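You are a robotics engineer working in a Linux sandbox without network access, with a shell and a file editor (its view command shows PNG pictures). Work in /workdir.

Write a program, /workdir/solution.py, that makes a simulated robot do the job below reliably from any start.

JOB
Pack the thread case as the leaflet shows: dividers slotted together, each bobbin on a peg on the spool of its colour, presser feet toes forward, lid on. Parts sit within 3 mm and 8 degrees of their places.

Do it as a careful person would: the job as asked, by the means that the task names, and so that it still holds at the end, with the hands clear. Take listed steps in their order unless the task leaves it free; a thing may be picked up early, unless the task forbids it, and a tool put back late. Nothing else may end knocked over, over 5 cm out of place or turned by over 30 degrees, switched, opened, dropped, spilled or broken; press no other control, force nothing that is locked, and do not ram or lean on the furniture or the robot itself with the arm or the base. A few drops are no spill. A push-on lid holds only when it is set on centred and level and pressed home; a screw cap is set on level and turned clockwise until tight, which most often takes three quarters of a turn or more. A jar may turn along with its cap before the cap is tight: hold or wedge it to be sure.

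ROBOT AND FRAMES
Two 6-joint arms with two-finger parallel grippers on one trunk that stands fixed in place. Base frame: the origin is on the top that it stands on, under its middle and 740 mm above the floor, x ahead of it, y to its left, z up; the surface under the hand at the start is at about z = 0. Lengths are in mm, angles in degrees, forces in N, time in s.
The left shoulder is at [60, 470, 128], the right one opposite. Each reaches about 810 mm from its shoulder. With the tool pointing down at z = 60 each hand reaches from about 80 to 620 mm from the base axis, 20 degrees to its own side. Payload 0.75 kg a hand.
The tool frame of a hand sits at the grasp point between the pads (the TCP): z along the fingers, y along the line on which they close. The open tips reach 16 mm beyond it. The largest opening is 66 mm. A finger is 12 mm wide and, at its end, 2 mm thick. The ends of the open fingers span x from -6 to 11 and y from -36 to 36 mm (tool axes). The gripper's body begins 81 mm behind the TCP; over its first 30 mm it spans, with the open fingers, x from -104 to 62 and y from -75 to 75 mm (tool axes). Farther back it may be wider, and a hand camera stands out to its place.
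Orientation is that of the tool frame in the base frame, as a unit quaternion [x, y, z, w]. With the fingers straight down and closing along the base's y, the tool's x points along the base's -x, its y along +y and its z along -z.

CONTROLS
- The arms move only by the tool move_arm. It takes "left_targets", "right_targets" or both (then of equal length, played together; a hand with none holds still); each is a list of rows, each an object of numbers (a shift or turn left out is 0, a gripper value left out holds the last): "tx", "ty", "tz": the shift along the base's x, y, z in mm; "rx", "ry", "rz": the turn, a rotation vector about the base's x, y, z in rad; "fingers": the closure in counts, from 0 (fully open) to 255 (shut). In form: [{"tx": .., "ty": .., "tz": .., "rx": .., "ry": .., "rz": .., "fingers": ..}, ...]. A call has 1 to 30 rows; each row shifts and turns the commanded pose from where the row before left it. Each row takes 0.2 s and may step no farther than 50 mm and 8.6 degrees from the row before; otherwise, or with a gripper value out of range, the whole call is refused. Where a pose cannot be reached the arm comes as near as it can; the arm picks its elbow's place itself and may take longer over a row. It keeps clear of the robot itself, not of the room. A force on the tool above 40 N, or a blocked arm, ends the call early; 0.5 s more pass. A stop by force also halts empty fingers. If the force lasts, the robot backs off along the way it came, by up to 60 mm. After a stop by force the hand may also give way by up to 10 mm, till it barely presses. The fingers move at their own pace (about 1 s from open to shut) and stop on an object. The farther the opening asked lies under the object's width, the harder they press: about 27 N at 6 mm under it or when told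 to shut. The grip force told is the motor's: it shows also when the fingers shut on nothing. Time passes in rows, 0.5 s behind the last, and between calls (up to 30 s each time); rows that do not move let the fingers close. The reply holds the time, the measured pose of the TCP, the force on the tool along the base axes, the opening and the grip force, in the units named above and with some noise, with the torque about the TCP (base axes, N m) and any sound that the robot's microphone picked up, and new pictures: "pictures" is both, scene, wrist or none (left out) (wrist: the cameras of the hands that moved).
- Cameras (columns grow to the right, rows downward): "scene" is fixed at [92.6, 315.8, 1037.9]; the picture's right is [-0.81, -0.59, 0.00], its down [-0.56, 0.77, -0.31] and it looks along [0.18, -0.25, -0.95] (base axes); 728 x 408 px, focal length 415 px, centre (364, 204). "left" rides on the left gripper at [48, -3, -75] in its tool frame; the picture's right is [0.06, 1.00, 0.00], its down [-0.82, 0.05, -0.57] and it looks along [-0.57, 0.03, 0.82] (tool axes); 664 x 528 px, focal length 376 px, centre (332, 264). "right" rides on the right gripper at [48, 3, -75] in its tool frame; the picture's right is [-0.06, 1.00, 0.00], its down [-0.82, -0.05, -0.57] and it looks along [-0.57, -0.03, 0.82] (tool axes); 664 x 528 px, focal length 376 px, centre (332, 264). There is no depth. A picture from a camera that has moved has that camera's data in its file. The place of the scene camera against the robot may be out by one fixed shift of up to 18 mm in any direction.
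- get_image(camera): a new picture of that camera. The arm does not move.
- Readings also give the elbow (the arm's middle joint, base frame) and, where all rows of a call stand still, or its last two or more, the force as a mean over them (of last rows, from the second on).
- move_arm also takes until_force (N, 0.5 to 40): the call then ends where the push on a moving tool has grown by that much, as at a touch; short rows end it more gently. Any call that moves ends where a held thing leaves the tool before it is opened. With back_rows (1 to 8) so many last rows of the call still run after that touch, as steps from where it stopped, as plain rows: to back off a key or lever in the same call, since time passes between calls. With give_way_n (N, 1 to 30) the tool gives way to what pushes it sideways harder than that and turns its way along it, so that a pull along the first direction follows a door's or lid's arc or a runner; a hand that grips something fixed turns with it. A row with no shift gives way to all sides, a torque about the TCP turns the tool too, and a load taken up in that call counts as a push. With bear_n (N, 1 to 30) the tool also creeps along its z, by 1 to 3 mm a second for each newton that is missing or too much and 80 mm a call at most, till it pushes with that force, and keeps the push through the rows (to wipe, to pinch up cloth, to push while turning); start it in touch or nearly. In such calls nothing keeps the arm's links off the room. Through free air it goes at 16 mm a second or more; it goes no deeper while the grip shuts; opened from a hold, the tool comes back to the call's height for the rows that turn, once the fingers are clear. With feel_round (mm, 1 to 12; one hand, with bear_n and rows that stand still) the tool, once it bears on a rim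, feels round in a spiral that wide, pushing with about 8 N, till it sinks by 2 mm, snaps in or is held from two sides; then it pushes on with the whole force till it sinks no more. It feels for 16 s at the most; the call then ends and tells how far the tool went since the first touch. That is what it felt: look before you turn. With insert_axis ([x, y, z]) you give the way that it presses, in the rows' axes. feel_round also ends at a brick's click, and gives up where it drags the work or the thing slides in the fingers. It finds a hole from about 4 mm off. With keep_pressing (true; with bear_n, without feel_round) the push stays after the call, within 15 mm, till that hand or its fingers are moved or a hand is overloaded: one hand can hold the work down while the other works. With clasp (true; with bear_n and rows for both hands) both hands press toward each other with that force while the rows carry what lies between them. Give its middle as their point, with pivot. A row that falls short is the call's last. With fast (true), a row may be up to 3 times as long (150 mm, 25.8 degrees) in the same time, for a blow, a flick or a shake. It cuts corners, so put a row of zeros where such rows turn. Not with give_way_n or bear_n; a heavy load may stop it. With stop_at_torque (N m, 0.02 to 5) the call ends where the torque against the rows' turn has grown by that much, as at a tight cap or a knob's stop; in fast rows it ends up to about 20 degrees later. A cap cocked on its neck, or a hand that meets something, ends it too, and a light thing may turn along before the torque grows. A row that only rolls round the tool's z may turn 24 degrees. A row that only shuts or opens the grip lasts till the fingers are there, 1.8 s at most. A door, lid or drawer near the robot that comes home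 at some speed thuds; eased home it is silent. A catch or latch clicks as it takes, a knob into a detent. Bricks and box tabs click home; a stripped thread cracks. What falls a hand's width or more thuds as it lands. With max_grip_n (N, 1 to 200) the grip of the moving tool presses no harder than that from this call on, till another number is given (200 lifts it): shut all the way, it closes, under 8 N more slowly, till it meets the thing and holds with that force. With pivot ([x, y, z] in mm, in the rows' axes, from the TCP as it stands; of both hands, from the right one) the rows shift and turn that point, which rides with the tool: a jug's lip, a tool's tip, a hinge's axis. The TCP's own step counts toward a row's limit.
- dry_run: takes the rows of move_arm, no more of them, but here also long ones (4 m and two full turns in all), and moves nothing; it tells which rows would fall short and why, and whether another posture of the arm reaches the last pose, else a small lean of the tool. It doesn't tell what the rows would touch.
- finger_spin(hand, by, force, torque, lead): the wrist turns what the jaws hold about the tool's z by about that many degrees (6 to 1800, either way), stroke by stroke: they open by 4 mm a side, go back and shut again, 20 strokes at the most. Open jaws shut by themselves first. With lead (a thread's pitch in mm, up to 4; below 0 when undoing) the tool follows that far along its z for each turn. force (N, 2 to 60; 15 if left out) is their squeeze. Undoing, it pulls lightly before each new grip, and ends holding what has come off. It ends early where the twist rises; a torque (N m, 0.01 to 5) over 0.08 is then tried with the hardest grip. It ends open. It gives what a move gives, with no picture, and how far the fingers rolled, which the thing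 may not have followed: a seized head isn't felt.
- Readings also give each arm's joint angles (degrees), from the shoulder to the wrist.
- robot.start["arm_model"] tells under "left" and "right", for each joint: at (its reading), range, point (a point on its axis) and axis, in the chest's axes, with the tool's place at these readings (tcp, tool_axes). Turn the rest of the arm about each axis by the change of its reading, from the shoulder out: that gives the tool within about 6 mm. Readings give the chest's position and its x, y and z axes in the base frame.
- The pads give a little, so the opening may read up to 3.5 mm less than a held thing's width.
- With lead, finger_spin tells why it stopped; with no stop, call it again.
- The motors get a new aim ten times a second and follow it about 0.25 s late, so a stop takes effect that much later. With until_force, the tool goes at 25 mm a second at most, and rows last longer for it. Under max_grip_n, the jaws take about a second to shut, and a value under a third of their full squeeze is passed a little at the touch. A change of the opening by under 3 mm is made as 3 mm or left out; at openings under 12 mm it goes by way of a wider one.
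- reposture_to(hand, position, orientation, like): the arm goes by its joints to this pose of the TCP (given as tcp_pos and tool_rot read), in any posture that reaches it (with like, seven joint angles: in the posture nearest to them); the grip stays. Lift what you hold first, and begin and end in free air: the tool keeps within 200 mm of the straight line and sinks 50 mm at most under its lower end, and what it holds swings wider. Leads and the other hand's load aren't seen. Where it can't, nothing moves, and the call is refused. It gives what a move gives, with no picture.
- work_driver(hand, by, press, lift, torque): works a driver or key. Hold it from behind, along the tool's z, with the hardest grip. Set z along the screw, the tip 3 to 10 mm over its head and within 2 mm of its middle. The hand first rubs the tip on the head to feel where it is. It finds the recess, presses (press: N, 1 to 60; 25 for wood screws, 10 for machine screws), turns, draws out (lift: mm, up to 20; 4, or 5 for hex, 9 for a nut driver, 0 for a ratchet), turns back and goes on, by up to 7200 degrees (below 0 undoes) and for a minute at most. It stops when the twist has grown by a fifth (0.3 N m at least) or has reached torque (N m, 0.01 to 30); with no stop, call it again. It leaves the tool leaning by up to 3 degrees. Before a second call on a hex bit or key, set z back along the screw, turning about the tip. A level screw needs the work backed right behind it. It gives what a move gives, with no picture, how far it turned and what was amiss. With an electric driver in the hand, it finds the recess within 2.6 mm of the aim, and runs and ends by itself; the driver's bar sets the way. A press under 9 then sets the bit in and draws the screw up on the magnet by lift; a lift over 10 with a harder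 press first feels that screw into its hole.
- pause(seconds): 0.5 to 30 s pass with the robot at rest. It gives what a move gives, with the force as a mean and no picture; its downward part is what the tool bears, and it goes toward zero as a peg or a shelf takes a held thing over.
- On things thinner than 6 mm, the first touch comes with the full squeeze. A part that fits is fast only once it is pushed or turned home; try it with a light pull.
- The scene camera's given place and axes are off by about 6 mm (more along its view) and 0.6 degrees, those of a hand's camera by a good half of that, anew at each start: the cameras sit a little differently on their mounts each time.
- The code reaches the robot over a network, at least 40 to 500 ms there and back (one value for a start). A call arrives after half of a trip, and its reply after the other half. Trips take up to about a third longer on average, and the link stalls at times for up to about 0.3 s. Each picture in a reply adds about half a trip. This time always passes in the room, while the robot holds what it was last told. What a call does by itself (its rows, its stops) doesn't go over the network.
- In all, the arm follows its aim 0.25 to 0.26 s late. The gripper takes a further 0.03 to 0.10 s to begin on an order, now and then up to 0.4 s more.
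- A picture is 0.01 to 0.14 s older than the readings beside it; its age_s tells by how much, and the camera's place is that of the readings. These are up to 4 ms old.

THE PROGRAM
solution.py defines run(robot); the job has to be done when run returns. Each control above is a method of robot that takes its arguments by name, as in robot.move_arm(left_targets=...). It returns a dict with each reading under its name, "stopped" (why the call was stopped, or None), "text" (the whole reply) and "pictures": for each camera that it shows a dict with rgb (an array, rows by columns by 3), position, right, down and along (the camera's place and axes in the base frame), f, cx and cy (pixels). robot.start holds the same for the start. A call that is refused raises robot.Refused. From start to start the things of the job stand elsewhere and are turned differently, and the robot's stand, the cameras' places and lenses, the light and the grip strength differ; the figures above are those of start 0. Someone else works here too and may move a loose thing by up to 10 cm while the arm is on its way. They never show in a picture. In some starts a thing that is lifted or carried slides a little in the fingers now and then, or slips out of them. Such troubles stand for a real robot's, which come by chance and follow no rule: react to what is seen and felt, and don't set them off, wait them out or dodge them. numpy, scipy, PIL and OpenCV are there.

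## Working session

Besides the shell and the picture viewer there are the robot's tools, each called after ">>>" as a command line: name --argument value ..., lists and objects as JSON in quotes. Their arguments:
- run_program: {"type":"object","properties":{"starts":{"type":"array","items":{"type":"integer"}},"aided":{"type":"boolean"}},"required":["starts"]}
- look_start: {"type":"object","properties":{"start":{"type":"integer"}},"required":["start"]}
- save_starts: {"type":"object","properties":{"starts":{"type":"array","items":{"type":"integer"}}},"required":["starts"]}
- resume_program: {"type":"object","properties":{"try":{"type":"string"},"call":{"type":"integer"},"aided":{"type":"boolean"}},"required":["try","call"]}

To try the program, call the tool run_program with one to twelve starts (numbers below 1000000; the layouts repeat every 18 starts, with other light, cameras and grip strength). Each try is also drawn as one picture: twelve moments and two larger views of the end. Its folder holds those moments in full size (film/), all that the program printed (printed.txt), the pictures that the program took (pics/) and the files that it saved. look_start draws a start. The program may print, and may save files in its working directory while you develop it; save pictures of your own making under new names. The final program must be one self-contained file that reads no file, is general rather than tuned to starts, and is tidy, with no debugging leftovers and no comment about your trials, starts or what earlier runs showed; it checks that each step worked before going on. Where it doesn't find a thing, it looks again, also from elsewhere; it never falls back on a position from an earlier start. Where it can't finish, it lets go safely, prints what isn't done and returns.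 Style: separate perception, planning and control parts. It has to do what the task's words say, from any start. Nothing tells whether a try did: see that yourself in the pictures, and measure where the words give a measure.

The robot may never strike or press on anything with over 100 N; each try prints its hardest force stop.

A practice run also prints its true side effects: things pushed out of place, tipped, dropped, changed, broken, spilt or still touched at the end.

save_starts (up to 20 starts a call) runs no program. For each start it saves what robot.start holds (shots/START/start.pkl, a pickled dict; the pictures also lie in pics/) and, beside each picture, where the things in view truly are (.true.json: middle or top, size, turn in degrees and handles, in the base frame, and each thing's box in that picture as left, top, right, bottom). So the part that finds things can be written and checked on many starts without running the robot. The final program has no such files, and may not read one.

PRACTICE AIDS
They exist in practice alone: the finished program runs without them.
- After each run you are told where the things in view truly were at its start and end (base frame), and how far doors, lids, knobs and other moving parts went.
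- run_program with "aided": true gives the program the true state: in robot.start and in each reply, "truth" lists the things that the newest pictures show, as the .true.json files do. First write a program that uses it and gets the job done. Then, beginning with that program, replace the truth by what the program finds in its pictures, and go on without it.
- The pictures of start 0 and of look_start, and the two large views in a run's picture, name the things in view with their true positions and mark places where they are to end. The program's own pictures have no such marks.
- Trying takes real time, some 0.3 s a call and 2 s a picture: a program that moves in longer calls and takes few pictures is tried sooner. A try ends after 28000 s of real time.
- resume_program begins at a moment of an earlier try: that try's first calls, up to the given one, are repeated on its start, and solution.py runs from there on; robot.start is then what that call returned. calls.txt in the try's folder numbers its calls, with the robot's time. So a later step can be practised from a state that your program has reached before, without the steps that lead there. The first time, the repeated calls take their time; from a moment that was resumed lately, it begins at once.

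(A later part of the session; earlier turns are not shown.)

```bash
cd /workdir/dev && cat p9_job.py
```

```text
# ============================================================================
# Control: looking round
# ============================================================================

class Scout:
    """Takes the cameras to where things can be seen. One arm works at a time, while the other is parked."""

    def __init__(self, robot, world, planner):
        self.robot, self.world, self.planner, self.parked = robot, world, planner, set()

    def park(self, hand):
        if hand not in self.parked:
            hand.follow(self.planner.route(hand, heading((250, 560 * hand.sign, 280), 25 * hand.sign, 0), hand.gap))
            self.parked.add(hand)

    def look(self, hand, goal, straight=False):
        """Takes a hand to a pose, open unless it holds something, and gives the view from there."""
        self.park(next(other for other in self.world.hands if other is not hand))
        self.parked.discard(hand)
        gap = None if hand.held else WIDEST
        path = hand.line(hand.tool.pose, goal, 12) if straight else self.planner.route(hand, goal, gap or hand.gap)
        hand.follow(path, gap, picture=True)
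        return self.world.hand_view(hand)

    def look_at(self, point, distance, wish=lambda tools: 0, hands=None):
        """A view of a point, by the hand that has the easiest way."""
        ways = [(*self.planner.vantage(hand, point, distance, wish), hand) for hand in hands or self.world.hands]
        cost, goal, hand = min(ways, key=lambda way: way[0] + 1.5 * (way[2] in self.parked))
        if not np.isfinite(cost):
            raise Setback('no hand has a view of that spot')
        return self.look(hand, goal)

    def look_from(self, thing, way, distance, hands=None):
        """A view of a thing, from a side given in its own axes if that can be."""
        way = thing.pose[:3, :3] @ way
        return self.look_at(thing.pose[:3, 3], distance, lambda tools: 3 * (tools[:, :3, 2] - tools[:, :3, 0]) @ way, hands)

    def two_sides(self, case, distance):
        for way in ((0.5, -0.85, 0), (-0.85, 0.5, 0)):
            yield self.look_from(case, way, distance)

    def look_aslant(self, case, way):
        """A low view of one of the case's long walls."""
        wall, way = apply(case.pose, np.multiply(way, 69) + (0, 0, 12)), case.pose[:3, :3] @ way
        return self.look_at(wall, 240, lambda tools: 12 * (tools[:, :3, 2] - 0.3 * tools[:, :3, 0]) @ way)

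    def overhead(self):
        for hand in self.world.hands:
            self.park(hand)
        return self.world.overhead_view(self.robot.get_image(camera='scene')['pictures']['scene'])

    def sweep(self, hand, across=235):
        """Views along the hand's half of the table."""
        views = []
        for x, pitch in ((440, 12), (380, 0), (220, 0), (60, 0)):
            with contextlib.suppress(Setback):
                goal = self.planner.within_reach(hand, heading((x, across * hand.sign, 327), 0, pitch))
                views.append(self.world.kept(self.look(hand, goal)))
        return views

    def outlooks(self, spot):
        """More and more views to search in, beginning where a thing was last seen."""
        yield []
        if spot is not None:
            yield [self.world.kept(self.look_at(spot, 330))]
        yield [self.overhead()]
        for across in (235, 90):
            for hand in self.world.hands:
                yield self.sweep(hand, across)

    def confirm(self, thing):
        """Takes a close look at a doubtful sighting. Once a whole search has failed, a weaker match will do."""
        world, spot = self.world, apply(thing.pose, thing.kind.shape.middle)
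        try:
            view = self.look_at(spot, 165 + 1.3 * thing.kind.shape.radius, lambda tools: 4 * np.abs(tools[:, 2, 0] + 0.45))
            thing.lost = True
            if world.find(thing, [view], world.PASSABLE if thing.elusive else world.CONFIRMED, spot[:2]):
                return True
        except Setback:
            thing.lost = True
        world.false_leads.append((thing.kind, spot[:2]))
        return False

    def locate(self, thing, views=()):
        """Finds a lost thing, in the given views or else in new ones."""
        new, spot = [], None
        if thing.parent and not views and not thing.elusive:
            spot = thing.pose[:3, 3] * (1, 1, thing.parent is not self.world.table)
        try:
            for more in self.outlooks(spot):
                new += more
                for _ in range(3 if views or new else 0):
                    if not self.world.find(thing, [*views, *new], last_seen=spot):
                        break
                    if self.confirm(thing):
                        thing.elusive = False
                        return
            thing.elusive = True
            raise Setback(f'the {thing.name} is not to be found')
        finally:
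            self.world.discard(new)
            self.world.false_leads.clear()


# ============================================================================
# Control: picking parts up and putting them down
# ============================================================================

class Descent:
    """The last stretch of a held part's way, down into its seat."""

    PECKS = ((0, 0), (0, 0), (1.1, 0), (-1.1, 0), (0, -1.1), (0, 1.1),
             (1.5, 1.5), (-1.5, -1.5), (1.5, -1.5), (-1.5, 1.5), (2.3, 0), (-2.3, 0), (0, -2.3), (0, 2.3))
    WIGGLES = (1.8, 2.6)

    def __init__(self, hand, place, turn):
        self.hand, self.thing, self.kind, self.place, self.turn = hand, hand.held, hand.held.kind, place, turn
        self.final = place is self.thing.place

    @property
    def seat(self):
        return self.place.pose @ self.turn

    def goal(self, height, aside=(0, 0)):
        """The tool pose that has the part at a height over its seat."""
        return pose((*aside, height)) @ self.seat @ inverse(self.thing.local)

    def off(self):
        """Where the part's sole is against the seat."""
        return apply(self.thing.pose - self.seat, self.kind.sole).mean(0)

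    def aim(self):
        """Where to set the part down: if what carries it is a little off, on the side that makes up for that."""
        return np.clip((self.thing.ideal() - self.seat)[:2, 3], -1.5, 1.5) * self.final

    def miss(self):
        return self.off()[:2] - self.aim()

    def passes(self, lip, aside, width):
        """Takes the part past a lip, wiggling by a width if it catches. A long part tilts unfelt, so it always enters that way."""
        if not self.kind.long or lip < self.place.depth:
            self.hand.glide(self.goal(lip - 7, aside), 4, free=False)
        if width and self.off()[2] > lip - 4:
            self.hand.wiggle(self.seat, lip - 3, lip - 7, width)
        return self.off()[2] < lip - 4

    def enter(self):
        """Lines the part up and lets it down past all lips. A small one that catches is lifted and tried a little aside."""
        small, top = self.kind.shape.radius < 35, self.place.depth
        for peck, width in [(peck, 0) for peck in self.PECKS] if small else [((0, 0), width) for width in self.WIGGLES]:
            aside = self.seat[:2, :2] @ peck
            self.hand.glide(self.goal(top + 4, aside))
            self.hand.settle(self.goal(top + 4, aside), apply(self.thing.local, self.kind.sole), 1.0)
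            if all(self.passes(lip, aside, width) for lip in self.place.lips):
                return True
            top = max(self.place.depth, self.off()[2])
        return False

    def touch_down(self):
        """Sets the part down, again and again till the readings have it on the spot. The lid is pressed home."""
        lead, ground = np.zeros(2), 0
        for within in 0.15 * np.arange(8) + (6 if self.kind.long or not self.final else 1.2 if self.kind.captive else 0.7):
            self.hand.glide(self.goal(ground - 2.5, self.aim() + lead), 5, free=False)
            if self.kind is LID and self.final:
                self.hand.glide(self.goal(-20), 3, free=False)
                self.hand.glide(self.goal(-3), 5, free=False)
            if self.off()[2] > min([6, *np.multiply(self.place.lips, 0.4)]):
                return False
            if np.linalg.norm(self.miss()) < within:
                return True
            lead, ground = np.clip(lead - 0.4 * self.miss(), -1.2, 1.2), max(self.off()[2], 0)
            self.hand.glide(self.goal(ground + 3.5, self.aim() + lead), free=False)
        return False


class Handler:
    """Moves parts, with a look before and after each step."""

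    def __init__(self, world, planner, scout):
        self.world, self.planner, self.scout = world, planner, scout

    def check(self, view, thing, needed=True):
        seen = self.world.measure(view, thing, loose=True)
        if seen is False or needed and not seen:
            thing.lost = True
            raise Setback(f'the {thing.name} is not where it was')

    def watch(self, view, thing, needed=True):
        """Measures what a thing rests on, then the thing itself."""
        if isinstance(thing, Thing):
            self.watch(view, thing.parent, False)
            self.check(view, thing, needed)

    def clear_above(self, thing, grasp):
        """The tool pose of a grasp, raised till the fingertips are just over the part."""
        tool = thing.pose @ grasp
        tips = apply(tool, [(-5, 0, 16), (5, 0, 16)])[:, 2].min()
        return raised(tool, apply(thing.pose, thing.kind.shape.hull)[:, 2].max() - tips + 8)

    def pick(self, thing, hold):
        hand, grasp, width = hold.hand, hold.grasp, hold.grip.width
        opening = min(width + SPREAD, WIDEST)
        with self.planner.trial(thing.pose @ grasp):
            self.watch(self.scout.look(hand, self.planner.lookout(hand, thing.pose @ grasp)), thing)
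            hand.glide(self.clear_above(thing, grasp), 25, gap=opening, picture=True)
            self.watch(self.world.hand_view(hand), thing)
            hand.glide(thing.pose @ grasp)
            hand.settle(thing.pose @ grasp, BITE[None], 1.2, 0.8 if thing.kind.shape.radius < 25 else 0.4)
            hand.shut(thing.kind.force)
            if not width - 4.5 < hand.gap < width + 2.5 or hand.gap < 0.8:
                hand.open(opening)
                raise Setback(f'the fingers did not close well on the {thing.name}')
        self.world.jostled(thing.parent)
        self.world.take_up(hand, thing, grasp)
        hand.glide(raised(hand.tool.pose, 30), 8, free=False)

    def watch_place(self, view, place):
        """Measures what a place is on. Seated dividers, with their sharp edges, tell best where the case is."""
        self.watch(view, place.parent, False)
        for landmark in self.world.known():
            if landmark.seated() and landmark.kind in DIVIDERS:
                self.world.belief.loosen(landmark, (0.15, 0.15, 0, 0, 0, 0.08))
                self.world.measure(view, landmark)

    def watch_both(self, view, hand, place, wary):
        """Measures the held part and its place in one picture. False if the part seems to have slid in the fingers.

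        A divider is seen edge on, which tells too little to judge that.
        """
        edge_on = hand.held.kind in DIVIDERS
        seen = self.world.measure(view, hand.held, loose=wary and not edge_on, wary=True)
        self.watch_place(view, place)
        return edge_on or seen is not False

    def approach(self, hand, place):
        """Brings the held part close over its place, in the turn that suits the hand."""
        thing = hand.held
        for wary in (True, False):
            cost, turn = self.planner.turn_at(hand, place)
            if not np.isfinite(cost):
                raise Setback(f'the {thing.name} cannot be set down as it is held')
            descent = Descent(hand, place, turn)
            if all(self.watch_both(self.scout.look(hand, descent.goal(height), straight), hand, place, wary)
                   for height, straight in ((place.hover, False), (place.depth + 9, True))):
                return descent
            if wary:
                aside = self.planner.within_reach(hand, descent.goal(place.hover + 35) @ pose((0, 30, 0)))
                self.world.measure(self.scout.look(hand, aside), thing, loose=True)
        if descent.final:
            raise Setback(f'the {thing.name} does not sit in the fingers as it should')
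        return descent

    def lower(self, descent, wary):
        """Lets the held part down into its place, and makes sure by feel and by sight that it is there."""
        hand, thing, place = descent.hand, descent.thing, descent.place
        entered = descent.enter()
        for within in (4,) if thing.kind.captive else (1.0, 1.3, 1.8):
            home = entered and descent.touch_down()
            self.world.jostled(thing)
            if place.lips:
                self.world.jostled(place.parent)
            if home and thing.kind.long or not descent.final:
                return
            if not home:
                break
            hand.snap()
            if not self.watch_both(self.world.hand_view(hand), hand, place, wary) and wary:
                break
            if np.linalg.norm(descent.miss()) < within:
                return
        hand.glide(raised(hand.tool.pose, place.depth + 8 - descent.off()[2]), free=False)
        raise Setback(f'the {thing.name} does not go home')

    def put(self, hand, place, wary=True):
        thing = hand.held
        descent = self.approach(hand, place)
        with self.planner.trial(descent.goal(0)):
            self.lower(descent, wary)
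        grasp, opening = inverse(thing.local), self.planner.opening(hand)
        self.world.set_down(thing, place.parent, place.local @ descent.turn)
        hand.open(opening)
        hand.glide(raised(hand.tool.pose, (self.clear_above(thing, grasp) - hand.tool.pose)[2, 3]), 8)
        if thing.kind is LID and descent.final:
            return self.check_lid(thing)
        view = self.scout.look(hand, self.planner.lookout(hand, thing.pose @ grasp))
        self.watch_place(view, place)
        self.check(view, thing)

    def check_lid(self, lid):
        """Measures from two sides how the lid lies on the case."""
        self.world.belief.loosen(lid, *lid.slack())
        for view in self.scout.two_sides(lid.parent, 330):
            self.watch(view, lid)

    def level(self, hand):
        """Presses a held divider on the table, which squares it up in case it has swung in the fingers."""
        thing, place = hand.held, self.planner.refuge(hand)
        descent = self.approach(hand, place)
        hand.glide(descent.goal(-9), 4, free=False)
        hand.glide(descent.goal(descent.off()[2] - 2), free=False)
        grasp = inverse(thing.local)
        self.world.set_down(thing, place.parent, place.local @ descent.turn)
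        self.world.take_up(hand, thing, grasp)
        self.world.belief.loosen(thing, (3, 0, 0, 0, 0, 0))
        hand.snap()
        self.world.measure(self.world.hand_view(hand), thing)
        hand.glide(raised(hand.tool.pose, 30), 8, free=False)

    def recover(self):
        """After a setback: notes a part that has left the fingers, and gets each hand into free air."""
        for hand in self.world.hands:
            if hand in self.scout.parked:
                continue
            thing = hand.held
            with contextlib.suppress(Setback):
                if thing:
                    hand.shut(thing.kind.force)
                elif hand.gap < WIDEST - 1:
                    hand.open(max(hand.gap + 4, 13))
            if thing and hand.gap < max(0.8, min(grip.width for grip in thing.kind.grips) - 4.5):
                hand.hold(None)
                self.world.belief.attach(thing, self.world.table)
                thing.lost = True
            if hand.tool.pose[2, 3] < 130:
                with contextlib.suppress(Setback):
                    hand.glide(self.planner.within_reach(hand, raised(hand.tool.pose, 35)), free=False)


# ============================================================================
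# The job
# ============================================================================

class Job:
    """Finds the kit, then packs it step by step as the leaflet shows."""

    ATTEMPTS = 10
    SHIFT, TURN = 3, 8

    def __init__(self, robot):
        belief, readings = Belief(), robot.pause(seconds=0.5)
        self.hands = [Hand(robot, side, belief, readings) for side in ('left', 'right')]
        self.world = World(belief, self.hands)
        self.planner = Planner(self.world)
        self.scout = Scout(robot, self.world, self.planner)
        self.handler = Handler(self.world, self.planner, self.scout)
        self.case, self.lid, self.leaflet = Thing('case', CASE), Thing('lid', LID), Thing('leaflet', LEAFLET)
        self.block = Thing('foot block', BLOCK)
        self.cans = [Thing('oil bottle', OIL), Thing('pin tin', TIN)]
        self.dividers = [Thing('long divider', LONG_DIVIDER)] + [Thing('short divider', SHORT_DIVIDER) for _ in range(2)]
        self.pegs = [Thing('peg', PEG) for _ in range(3)]
        self.spools, self.bobbins, self.feet = ([Thing(f'{colour} {name}', kind) for colour, kind in kinds.items()]
                                                for name, kinds in (('spool', SPOOLS), ('bobbin', BOBBINS), ('foot', FEET)))
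        self.holders = [Thing('rack', RACK), Thing('bobbin strip', BOBBIN_STRIP), Thing('peg strip', PEG_STRIP)]
        self.contents = [*self.dividers, *self.spools, *self.pegs, *self.bobbins, self.block, *self.cans, *self.feet]

    def survey(self, retries):
        """Finds the case, learns each arm's errors from views of it, and takes stock of the table.

        While there are retries, each with other views, a case that does not fit all views well is a setback.
        """
        world, scout, case = self.world, self.scout, self.case
        views = [scout.overhead()]
        world.find_leaflet(self.leaflet, views)
        if world.find(case, views) < world.SURE:
            case.lost = True
            scout.locate(case, views)
        for hand in self.hands:
            ways = np.roll([(0, -hand.sign, 0), (-1, 0, 0), (0, hand.sign, 0)], retries + 1, 0)
            for distance, way in zip((340, 300, 280), ways):
                view = scout.look_from(case, way, distance, [hand])
                if world.measure(view, case, least=0.62 * bool(retries)) is False and retries:
                    raise Setback('the case is not where it was')
                views.append(world.kept(view))
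            views += scout.sweep(hand)
        for side in (-1, 1):
            if world.face_case(case, views) < world.PLAIN_LABEL:
                views.append(world.kept(scout.look_aslant(case, (0, side, 0))))
        world.face_case(case, views)
        world.find_leaflet(self.leaflet, views)
        things = [*self.spools, self.block, *self.cans, *self.holders, self.lid, *self.dividers, *self.bobbins, *self.pegs, *self.feet]
        for thing in [thing for thing in things if world.find(thing, views) < world.SURE]:
            if thing.lost or not scout.confirm(thing):
                with contextlib.suppress(Setback):
                    scout.locate(thing, views)
        world.discard(views)

    def steps(self):
        """The leaflet's steps: parts that are alike, and their places as parent and pose."""
        case, columns = self.case, (-1, 0, 1)
        yield self.dividers[:1], [(case, standing(0, 0, FLOOR))]
        yield self.dividers[1:], [(case, standing(x, 0, FLOOR, 90)) for x in (-WALL, WALL)]
        for spool, column in zip(self.spools, columns):
            yield [spool], [(case, standing(column * BAY, ROW, FLOOR))]
        yield self.pegs, [(spool, standing(0, 0, 41.9)) for spool in self.spools]
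        for bobbin, spool in zip(self.bobbins, self.spools):
            yield [bobbin], [(next(peg for peg in self.pegs if peg.place.parent is spool), standing(0, 0, 24.3))]
        yield [self.block], [(case, standing(0, -28.5, FLOOR))]
        for can, column in zip(self.cans, (-1, 1)):
            yield [can], [(case, standing(column * BAY, -ROW, FLOOR))]
        for foot, column in zip(self.feet, columns):
            yield [foot], [(self.block, standing(column * 19, 0, 28.3))]

    def in_place(self, thing, within=SHIFT):
        if thing not in self.world.known() or not thing.seated():
            return False
        off, shape = inverse(thing.place.local) @ thing.local, thing.kind.shape
        if thing is self.lid:
            return apply(off - np.eye(4), shape.hull)[:, 2].max() < 5.5 and np.linalg.norm(off[:2, 3]) < 4.5
        turn = tilt_of(off) if shape.round else min(np.linalg.norm(step_of(off @ turn)[3:]) for turn in thing.kind.turns)
        share = 1 if thing.kind.captive else within / self.SHIFT + 0.25 * (thing in self.cans)
        return np.linalg.norm(apply(off - np.eye(4), (0, 0, shape.middle[2]))) < share * self.SHIFT and turn < share * self.TURN * 0.7

    def advance(self, thing, attempt):
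        """One go at taking a part to its place, or to a stopover on the way. After some failures it is gripped anew."""
        place, hand = thing.place, next((hand for hand in self.hands if hand.held is thing), None)
        if hand is None:
            hold = self.planner.transfer(thing, place)
            if not np.isfinite(hold.cost):
                thing.lost = True
                raise Setback(f'no way to take the {thing.name} to its place')
            hand, place = hold.hand, hold.place
            self.handler.pick(thing, hold)
        elif attempt % 2 == 1 and thing in self.dividers:
            self.handler.level(hand)
        elif attempt % 3 == 2 and thing not in self.dividers:
            place = self.planner.refuge(hand)
        self.handler.put(hand, place, wary=attempt % 3 != 1)

    def bring(self, thing, place):
        """Goes on till a part sits in its place, aiming at a good margin at first."""
        thing.place = place
        for attempt in range(self.ATTEMPTS + 1):
            try:
                for needed in (*place.parent.chain(), *(thing.chain() if thing.parent else (*self.holders, thing))):
                    if needed.lost:
                        self.scout.locate(needed)
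                if self.in_place(thing, 1.2 + 0.25 * attempt):
                    return self.world.square_up(thing)
                if attempt < self.ATTEMPTS:
                    self.advance(thing, attempt)
            except Setback as setback:
                print(setback)
                self.handler.recover()
        raise Setback(f'the {thing.name} could not be put in its place')

    def fill(self, things, spots):
        """Puts parts that are alike into their places, the hardest to handle first."""
        skyline = max(apply(other.pose, other.kind.shape.hull)[:, 2].max() for other in self.world.things if other.rides_on(self.case))
        things, places = list(things), [Place(*spot, things[0].kind.lips, skyline) for spot in spots]
        while things:
            costs = np.array([[self.planner.direct(thing, place).cost if len(things) > 1 and not thing.lost else 0
                               for place in places] for thing in things])
            hardest = costs.min(1).argmax()
            self.bring(things.pop(hardest), places.pop(costs[hardest].argmin()))

    def inspect(self):
        """Looks the packed case over from two sides. Gives the parts that are gone, or that stand too far off with their load."""
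        verdicts = []
        for view in self.scout.two_sides(self.case, 260):
            self.handler.watch(view, self.case)
            verdicts.append([self.world.measure(view, thing, loose=True) for thing in self.contents])
        for thing, seen in zip(self.contents, zip(*verdicts)):
            thing.lost = thing in (*self.bobbins, *self.cans, *self.feet) and False in seen and True not in seen
        strays = [thing.chain()[1] for thing in self.contents if np.linalg.norm((thing.pose - thing.ideal())[:2, 3]) > 0.72 * self.SHIFT]
        return [thing for thing in self.contents if thing.lost or thing in strays]

    def pack(self):
        for things, spots in self.steps():
            self.fill(things, spots)
        for _ in range(2):
            try:
                faulty = self.inspect()
                for thing in faulty:
                    self.bring(thing, thing.place)
                if not faulty:
                    break
            except Setback as setback:
                if not all(thing.seated() for thing in self.contents):
                    raise
                print(setback)
                if self.case.lost:
                    self.scout.locate(self.case)
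        self.fill([self.lid], [(self.case, standing(0, 0, LEDGE))])

    def wind_up(self):
        """Sets down whatever is still held, clears the hands, and tells what is not done."""
        for hand, _ in itertools.product(sorted(self.hands, key=lambda hand: not hand.held), range(3)):
            try:
                if hand.held:
                    self.handler.put(hand, self.planner.refuge(hand), wary=False)
                self.scout.park(hand)
            except Setback:
                self.handler.recover()
        missing = [thing.name for thing in (*self.contents, self.lid) if not self.in_place(thing)]
        print('Not in place: ' + ', '.join(missing) if missing else 'The thread case is packed.')


def surveyed_job(robot):
    for retries in (2, 1, 0):
        job = Job(robot)
        try:
            job.survey(retries)
            break
        except Setback as setback:
            print(setback)
            job.case.lost = True
    return job


def run(robot):
    job = surveyed_job(robot)
    try:
        if not job.case.lost:
            job.pack()
    except Setback as setback:
        print(setback)
    job.wind_up()
```

```bash
cd /workdir/dev && cat p6_world.py
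```

```text
# ============================================================================
# Perception: the things on the table
# ============================================================================

class Thing(Frame):
    """A part, holder or fixture. Its parent is the table, the thing that carries it, or a tool."""

    def __init__(self, name, kind):
        self.name, self.kind, self.parent, self.local = name, kind, None, None
        self.lost, self.elusive, self.handled, self.place = True, False, False, None

    def chain(self):
        """The things that carry this one, the lowest first, and then itself."""
        return [*self.parent.chain(), self] if isinstance(self.parent, Thing) else [self]

    def rides_on(self, other):
        return other in self.chain()

    def rides_on_table(self):
        return not isinstance(self.chain()[0].parent, Tool)

    def seated(self):
        """Whether the thing stands in its place, more or less."""
        return bool(self.place) and self.parent is self.place.parent and tilt_of(self.local) < 10 \
            and np.linalg.norm((self.local - self.place.local)[:3, 3]) < (4 if self.kind.captive else 12)

    def ideal(self):
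        """The pose that the thing would have if it and all that carries it were exactly in place."""
        return self.place.parent.ideal() @ self.place.local if self.place else self.pose

    def cover(self):
        """What of the thing hides others. The glass of the lid, once that has been lifted, is looked through."""
        return self.kind.mark if self.handled else self.kind.shape

    def level(self):
        """A frame with upright axes at the thing's middle, in the thing's own frame."""
        return pose(self.kind.shape.middle, self.pose[:3, :3].T)

    def slack(self):
        """How the thing may have shifted unseen: a doubt, and the pose in the thing that it is about."""
        turn = min(300 / self.kind.shape.radius, 9)
        if isinstance(self.parent, Tool):
            return (2.5, 0.3, 3.5, 1, turn + 3, 1), inverse(self.local) @ pose(BITE)
        if self.seated() and self.kind is LID:
            return (3, 3, 2, 1.5, 1.5, 1.5), self.level()
        tightness = 12 if self.seated() and self.kind.captive else 2 if isinstance(self.parent, Thing) else 1
        return np.array([6, 6, 0.2, 0.2, 0.2, turn]) / tightness, self.level()


class Sighting:
    """Where a thing may be: how well it matches there, what it rests on, and its pose on the table."""

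    def __init__(self, score, parent, t):
        self.score, self.parent, self.pose = score, parent, t


class Probe:
    """Compares one view with one thing, at poses in the camera's frame."""

    def __init__(self, world, view, thing):
        self.world, self.view, self.thing, self.shape = world, view, thing, thing.kind.shape
        self.up, self.others = world.table_in(view)[:3, 2], world.bodies(view.camera, thing)
        self.guess, self.cov = world.belief.guess(view.camera, thing)
        self.doubt = np.sqrt(np.trace(self.cov[:3, :3]) / 2)
        self.slack, self.about = thing.slack()

    def in_view(self):
        return self.view.shows(apply(self.guess, self.thing.kind.skin)).mean() >= np.clip((self.doubt - 2) / 8, 0.02, 0.6)

    def fitted(self, start, loose=False):
        spread = carry_step(self.about) * self.slack * loose
        return fit_edges(self.view, lambda t: visible_edges(self.view, self.shape, t, self.others, self.up),
                         start, 2 * self.cov + spread @ spread.T)

    def colours(self, t):
        return Stencil(self.view, [(self.shape, np.eye(4))], t, self.up, self.others, 900).scores(t[None])[:, 0]

    def off_colour(self):
        """Whether the thing may look quite unlike itself: in the fingers' shadow, behind the glass, or as gold in a glare."""
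        return not self.thing.rides_on_table() or any(other.kind is LID and other.handled for other in self.world.things) \
            or self.thing.kind is FEET['gold'] and unit(self.guess[:3, 3]) @ self.up < -0.9

    def slid(self, reach, yaws):
        """The pose, within a reach on the table, at which the colours of the thing and its load match best."""
        world, table = self.world, self.world.table_in(self.view)
        now = inverse(world.table.pose) @ self.thing.pose
        footing = standing(*now[:2, 3])
        group = [(body, inverse(footing) @ now @ t) for body, t in [(self.shape, np.eye(4))] + world.load_of(self.thing)]
        held = [(other.cover(), inverse(world.table.pose) @ other.pose) for other in world.known() if not other.rides_on_table()]
        return table @ slide(self.view, table, group, footing, reach, yaws, held).pose @ group[0][1]

    def nearest(self):
        """The fit where the thing is believed to be. In great doubt, the best of several from where its colours are."""
        if self.doubt < 6 or not self.thing.rides_on_table():
            return self.fitted(self.guess)
        self.guess = self.slid(2.5 * self.doubt, [0])
        fits = [self.fitted(self.guess @ standing(0, 0, 0, yaw)) for yaw in ((0, -4, 4) if self.thing.kind.long else [0])]
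        fits += [self.fitted(fit.pose) for fit in fits if fit and self.thing.kind.long]
        return max(filter(None, fits), key=lambda fit: fit.match, default=None)

    def shifted(self, near):
        """A clearly better fit within the thing's slack, if there is one. A held part may have swung far about the pads."""
        match, weight = self.colours(near.pose)
        if self.thing.seated() and self.thing.kind is not LID and weight < 5:
            return None
        swings = np.multiply((0, -1.2, 1.2, -2.4, 2.4), self.slack[4]) if isinstance(self.thing.parent, Tool) else [0]
        starts = [self.guess @ self.about @ pose(rotation=spin(1, swing)) @ inverse(self.about) for swing in swings]
        best, bar = None, 2 * match + (0.6 if len(swings) > 1 else 0.4)
        for fit in filter(None, (self.fitted(start, True) for start in starts)):
            vote = favour(self.view, self.shape, near.pose, fit.pose, self.up, self.others)
            if vote is not None:
                merit = vote + 3 * np.log(fit.support / near.support) + 2 * self.colours(fit.pose)[0]
                best, bar = (fit, merit) if merit > bar else (best, bar)
        return best

    def outdone(self, fit, match):
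        """Whether a large thing, which partly fits where it was even after a long shift, fits better farther off."""
        if not self.thing.kind.long or self.thing.parent is not self.world.table:
            return False
        far = self.fitted(self.slid(110, (-20, 0, 20)), True)
        return bool(far) and far.count > fit.count / 2 and np.abs(apply(far.pose - fit.pose, self.shape.hull)).max() > 8 \
            and far.match > fit.match and far.match + self.colours(far.pose)[0] > fit.match + match + 0.1


class World:
    """Keeps the belief about all things up to date with the pictures."""

    RESTING = (0.15, 0.3, 0.3)
    SURE, CONFIRMED, PASSABLE, LIKELY = 0.72, 0.55, 0.45, 0.3
    PLAIN_LABEL = 12

    def __init__(self, belief, hands):
        self.belief, self.hands, self.things = belief, hands, []
        self.table = belief.add(Frame(None, np.eye(4)), (0.001, 0.001, 1.5, 0.1, 0.1, 0.001))
        self.overhead, self.finger_fits, self.false_leads = None, {hand: 0 for hand in hands}, []
        self.wall = Thing('wall', BACK_WALL)
        self.set(Thing('pole', POLE), self.table, standing(-8, 0), 0.1, 0.1)
        for hand in hands:
            self.set(Thing('arm base', ARM_BASE), self.table, standing(*hand.linkage.shoulder[:2]), 0.1, 0.1)

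    # -- the things -----------------------------------------------------------

    def set(self, thing, parent, local, mm, degrees, resting=RESTING):
        """Takes a thing to rest at a pose, with a doubt about its place and heading."""
        thing.parent, thing.local, thing.lost = parent, local, False
        self.belief.put(thing, parent, local, (mm, mm, *resting, degrees), thing.level())
        if thing not in self.things:
            shape = thing.kind.shape
            twins = [other for other in self.things if other.kind.shape.radius == shape.radius]
            thing.scale = twins[0].scale if twins else self.belief.add(Scale((0, 0, 0.8 * shape.height)), [0.3 + 15 / shape.radius])
            self.things.append(thing)

    def known(self):
        lost = [thing for thing in self.things if thing.lost]
        return [thing for thing in self.things if not any(thing.rides_on(other) for other in lost)]

    def load_of(self, thing):
        """What a thing carries, as bodies in its frame."""
        riders = [other for other in self.things if other is not thing and other.rides_on(thing) and not other.lost]
        return [(other.cover(), inverse(thing.pose) @ other.pose) for other in riders if other is not self.wall]

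    def bodies(self, frame, but=None):
        """Shape and pose in a frame of each thing that can hide another."""
        base = inverse(frame.pose)
        return [(thing.cover(), base @ thing.pose) for thing in self.known() if thing is not but]

    def jostled(self, thing):
        """A thing that was touched may have given way a little, and so may what it rests on."""
        if isinstance(thing, Thing):
            slack, about = thing.slack()
            self.belief.loosen(thing, np.divide(slack, 8 if thing.parent is self.table else 4), about)
            self.jostled(thing.parent)

    def take_up(self, hand, thing, grasp):
        """The pads centre and square a part; along them it stays where it was."""
        bite = pose(BITE)
        off = step_of(inverse(hand.tool.pose @ bite) @ thing.pose @ grasp @ bite) * (1, 0, 1, 0, 1, 0)
        local = bite @ nudge(off) @ inverse(grasp @ bite)
        self.belief.put(thing, hand.tool, local, (0.6, 0.3, 0.6, 0.8, 1.2, 0.8), inverse(local) @ bite)
        hand.hold(thing)
        thing.handled = True

    def set_down(self, thing, parent, seat):
        """A held part comes to rest near a seat, as far off it as it is now and the seat allows."""
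        play = 0.5 if thing.kind.captive and parent is not self.table else 4
        off = apply(inverse(parent.pose) @ thing.pose - seat, thing.kind.sole).mean(0)
        self.set(thing, parent, standing(*np.clip(off[:2], -play, play)) @ seat, min(play, 1), min(2 * play, 2), (0.35, 0.2, 0.2))

    def square_up(self, thing):
        """Of the frames that a symmetric part can be given, takes the one that lines up with its place."""
        if not self.load_of(thing):
            self.belief.turn(thing, max(thing.kind.turns, key=lambda turn: np.trace(inverse(thing.place.local) @ thing.local @ turn)))

    # -- views ----------------------------------------------------------------

    def table_in(self, view):
        return inverse(view.camera.pose) @ self.table.pose

    def balanced(self, view):
        table = self.table_in(view)
        pixels = np.argwhere(view.free[::BALANCE_GRID, ::BALANCE_GRID])[:, ::-1] * float(BALANCE_GRID)
        eye, rays = inverse(table)[:3, 3], view.rays(pixels) @ table[:3, :3]
        x, y, _ = (eye + rays * eye[2] / np.maximum(-rays[:, 2:], 1e-3)).T
        pixels = pixels[(x > AREA[0][0]) & (x < AREA[0][1]) & (np.abs(y) < 560)]
        if len(pixels) > 20:
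            balance(view, self.bodies(view.camera), table[:3, 2], pixels)
        return view

    def hand_view(self, hand):
        """The hand's newest picture. The first ones also tell how the camera sits, by the fingers in them."""
        view = View(hand.picture, hand.camera)
        if self.finger_fits[hand] < 4 and hand.gap > 60:
            self.finger_fits[hand] += 1
            fit = fit_edges(view, lambda t: finger_edges(hand.gap), *self.belief.guess(hand.camera, hand.tool))
            self.belief.observe(hand.camera, hand.tool, fit)
        hide_fingers(view, hand.camera.local, hand.gap)
        return self.balanced(view)

    def overhead_view(self, picture):
        if self.overhead is None:
            axes = Rotation.from_matrix(np.array([picture['right'], picture['down'], picture['along']]).T).as_matrix()
            self.overhead = self.belief.add(Frame(None, pose(picture['position'], axes)), (9, 9, 12, 0.5, 0.5, 0.5))
        view = View(picture, self.overhead)
        for hand in self.hands:
            tool, joints, _ = hand.linkage.frames(hand.tool.q)
            chain = apply(inverse(self.overhead.pose), [*joints[1:4], apply(tool, (-10, 0, -100)), tool[:3, 3]])
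            for a, b, width in zip(chain, chain[1:], (130, 110, 130, 120)):
                ends = np.round(view.project(np.array([a, b]))).astype(int)
                cv2.line(view.free, *map(tuple, ends.tolist()), 0, int(width * view.f / a[2]))
        return self.balanced(view)

    def kept(self, view):
        """Gives a view a frame of its own, so that it stays true when the hand moves on."""
        view.camera = self.belief.add(Frame(view.camera, np.eye(4)), np.zeros(6))
        self.belief.attach(view.camera, None)
        return view

    def discard(self, views):
        for view in views:
            if view.camera is not self.overhead:
                self.belief.remove(view.camera)

    # -- measuring ------------------------------------------------------------

    def measure(self, view, thing, loose=False, wary=False, least=0):
        """Refines a thing's pose with a view. True if it is there, False if it is not, None if the view cannot tell.

        A loose thing may have shifted since it was last seen; if wary, such a shift is not followed and gives False.
        """
        probe = Probe(self, view, thing)
        if not probe.in_view():
            return None
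        near = probe.nearest()
        fit = loose and near and probe.shifted(near) or near
        shifted = fit is not near
        match, weight = probe.colours(fit.pose if fit else probe.guess)
        if probe.off_colour():
            match = max(match, 0.05)
        least = max(least, np.clip(probe.doubt / 12, 0.2, 0.55) + (0.15 if shifted else -0.2 * thing.seated()))
        if not fit or fit.match < 0.13 or match + fit.match < least:
            return False if weight > (6 if thing.seated() else 2) else None
        if shifted and wary or loose and probe.outdone(fit, match):
            return False
        if shifted:
            self.belief.loosen(thing, *thing.slack())
        self.belief.observe(view.camera, thing, fit)
        return True

    def face_case(self, case, views):
        """Turns the case's frame so that its label is in front. Gives how clearly the views tell."""
        along = np.r_[np.linspace(-30, 30, 20), np.linspace(-90, -45, 10), np.linspace(45, 90, 10)]
        strip, evidence = np.c_[along, np.full(40, -69), np.full(40, 12)], 0
        for view, side in itertools.product(views, (1, -1)):
            t = inverse(view.camera.pose) @ case.pose @ standing(0, 0, 0, 90 - 90 * side)
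            seen = apply(t, strip)
            shown = view.shows(seen) & (cast_all(self.bodies(view.camera, case), seen / seen[:, 2:])[0] > seen[:, 2])
            height = 16 * view.f / seen[10, 2] * (t[:3, 1] @ unit(seen[10]))
            if shown[:20].sum() > 8 and shown[20:].sum() > 4 and height > 3:
                light = view.tones(seen)[:, 2]
                contrast = np.median(light[:20][shown[:20]]) - np.median(light[20:][shown[20:]])
                evidence += side * np.clip(contrast / 0.3 - 1, -1, 1) * (height - 3)
        if evidence < 0:
            self.belief.turn(case, standing(0, 0, 0, 180))
        return abs(evidence)

    # -- searching ------------------------------------------------------------

    def support(self, xy):
        """What lies under a point of the table, and the height of its top there."""
        best = self.table, 0.0
        for thing in self.known():
            if thing.kind in (CASE, RACK, BOBBIN_STRIP, PEG_STRIP):
                t = inverse(thing.pose) @ self.table.pose
                height = 200 - thing.kind.shape.cast(apply(t, (*xy, 200)), -t[None, :3, 2])[0][0]
                best = (thing, height) if height > best[1] else best
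        return best

    def vacant(self, points, kind):
        """Which points over the table are not taken by a known thing; a small part may be in the case or under the glass."""
        free = np.ones(points.shape[:-1], bool)
        for thing in self.known():
            shape = thing.kind.shape
            if thing.rides_on_table() and (thing.kind not in (CASE, LID) or kind.long):
                local = apply(inverse(thing.pose) @ self.table.pose, np.insert(points[..., :2], 2, 10, -1))
                low, high = shape.hull.min(0) - (2, 2, 90), shape.hull.max(0) + (2, 2, 90)
                inside = ((local > low) & (local < high)).all(-1)
                if tilt_of(thing.pose) > 30:
                    inside &= np.linalg.norm(local - shape.middle, axis=-1) < shape.radius
                elif shape.round:
                    inside &= np.linalg.norm(local[..., :2], axis=-1) < high[0]
                free &= ~inside
        for other, spot in self.false_leads:
            free &= (other is not kind) | (np.linalg.norm(points[..., :2] - spot, axis=-1) > 15)
        return free

    def seats_for(self, thing):
        """The empty seats of the holders that take a thing, with the one it was last in and the one it belongs in."""
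        seats = [(holder, seat) for holder in self.things for holder_kind, poses, kinds in SEATS
                 if holder.kind is holder_kind and thing.kind in kinds for seat in poses]
        seats += [(at.parent, at.local) for at in (thing, thing.place) if at and thing.handled]
        return [(holder, seat) for holder, seat in seats if holder in self.known()
                and not any(other.parent is holder and np.abs(other.local - seat).max() < 9 for other in self.known())]

    def sightings(self, thing, views, rests, load, near):
        """Where a thing may be, in a seat or on the table in one of some rests."""
        views, others, found = [(view, self.table_in(view)) for view in views], self.bodies(self.table), []
        kind = thing.kind
        group = [(kind.shape, np.eye(4)), *load]

        def close(points):
            return near is None or np.linalg.norm(points[..., :2] - near, axis=-1) < kind.shape.radius + 15

        for holder, seat in self.seats_for(thing):
            t = inverse(self.table.pose) @ holder.pose @ seat
            if close(t[:3, 3]):
                found.append((holder, sight(views, group, t, 7 * kind.shape.round, [0], others), np.eye(4)))
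                found[-1][1].score += 0.12 * (thing.seated() and holder is thing.parent)
        solid, clear = ([body for body in others if (body[0] is CASE.shape) == hollow] for hollow in (False, True))
        leads = spots(views, kind.mark, 20 if near is None else 4, lambda points: self.vacant(points, kind) & close(points), solid, clear)
        for rank, xy in enumerate(leads):
            if any(match.score > 1 - 0.06 * rank for _, match, _ in found if match.score > 0.4):
                break
            parent, height = self.support(xy)
            for rest in rests:
                period = 360 if load or tilt_of(rest) > 1 else 1 if kind.shape.round else 360 / len(kind.turns)
                match = sight(views, [(shape, rest @ t) for shape, t in group], standing(*xy, height),
                              0.4 * kind.mark.radius + 2, np.arange(0, period, 20), others)
                if self.vacant(apply(match.pose @ rest, kind.shape.middle), kind):
                    found.append((parent, match, rest))
        found = sorted(found, key=lambda each: -each[1].score)[:8]
        return [Sighting(match.score + outline_match(match, kind.shape, rest, others) - 0.08 * (tilt_of(rest) > 1), parent, match.pose @ rest)
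                for parent, match, rest in found if match.score > 0.05]

    def adopt(self, thing, sighting, views):
        """Takes a sighting for true and refines it with the views, the nearest first."""
        views = sorted(views, key=lambda view: np.linalg.norm(view.camera.pose[:3, 3] - sighting.pose[:3, 3]))
        unsure = np.sqrt(np.trace(self.belief.guess(None, views[0].camera)[1][:3, :3])) > 12
        local = inverse(sighting.parent.pose) @ self.table.pose @ sighting.pose
        self.set(thing, sighting.parent, local, 20 if unsure else 2.5 + thing.kind.shape.radius / 40, 4)
        for view in views[:8]:
            self.measure(view, thing)

    def find(self, thing, views, least=LIKELY, near=None, last_seen=None):
        """Looks for a lost thing, anywhere or only near a spot. Gives how well it matched, or 0 if it stays lost.

        Far from where it was last seen, it has to match better.
        """
        kind, loads = thing.kind, [self.load_of(thing)] if thing in self.things else thing.kind.loads
        found = [sighting for load in loads for sighting in self.sightings(thing, views, kind.rests[:1], load, near)]
        if len(kind.rests) > 1 and all(sighting.score < self.SURE + 0.15 for sighting in found):
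            found += self.sightings(thing, views, kind.rests[1:], [], near)
        for sighting in found if last_seen is not None else []:
            sighting.score -= np.clip((np.linalg.norm(sighting.pose[:3, 3] - last_seen) - 130) / 600, 0, 0.25)
        best = max(found, key=lambda sighting: sighting.score, default=None)
        if best is None or best.score < least:
            return 0
        self.adopt(thing, best, views)
        return best.score

    def find_leaflet(self, leaflet, views):
        """The board stands beyond the things, before the wall, and faces the robot."""
        t = standing(540, 0, 0, -90)
        for span, ticks, turn in ((180, 25, 0), (12, 5, 3), (6, 5, 2), (3, 3, 1), (1.5, 3, 0.5)):
            poses = t @ planar_steps(span, ticks, turn)
            t = poses[np.argmax(sum(print_match(view, self.table_in(view) @ poses) for view in views))]
        self.set(leaflet, self.table, t, 0.1, 0.1)
        self.set(self.wall, leaflet, np.eye(4), 0.1, 0.1)
```

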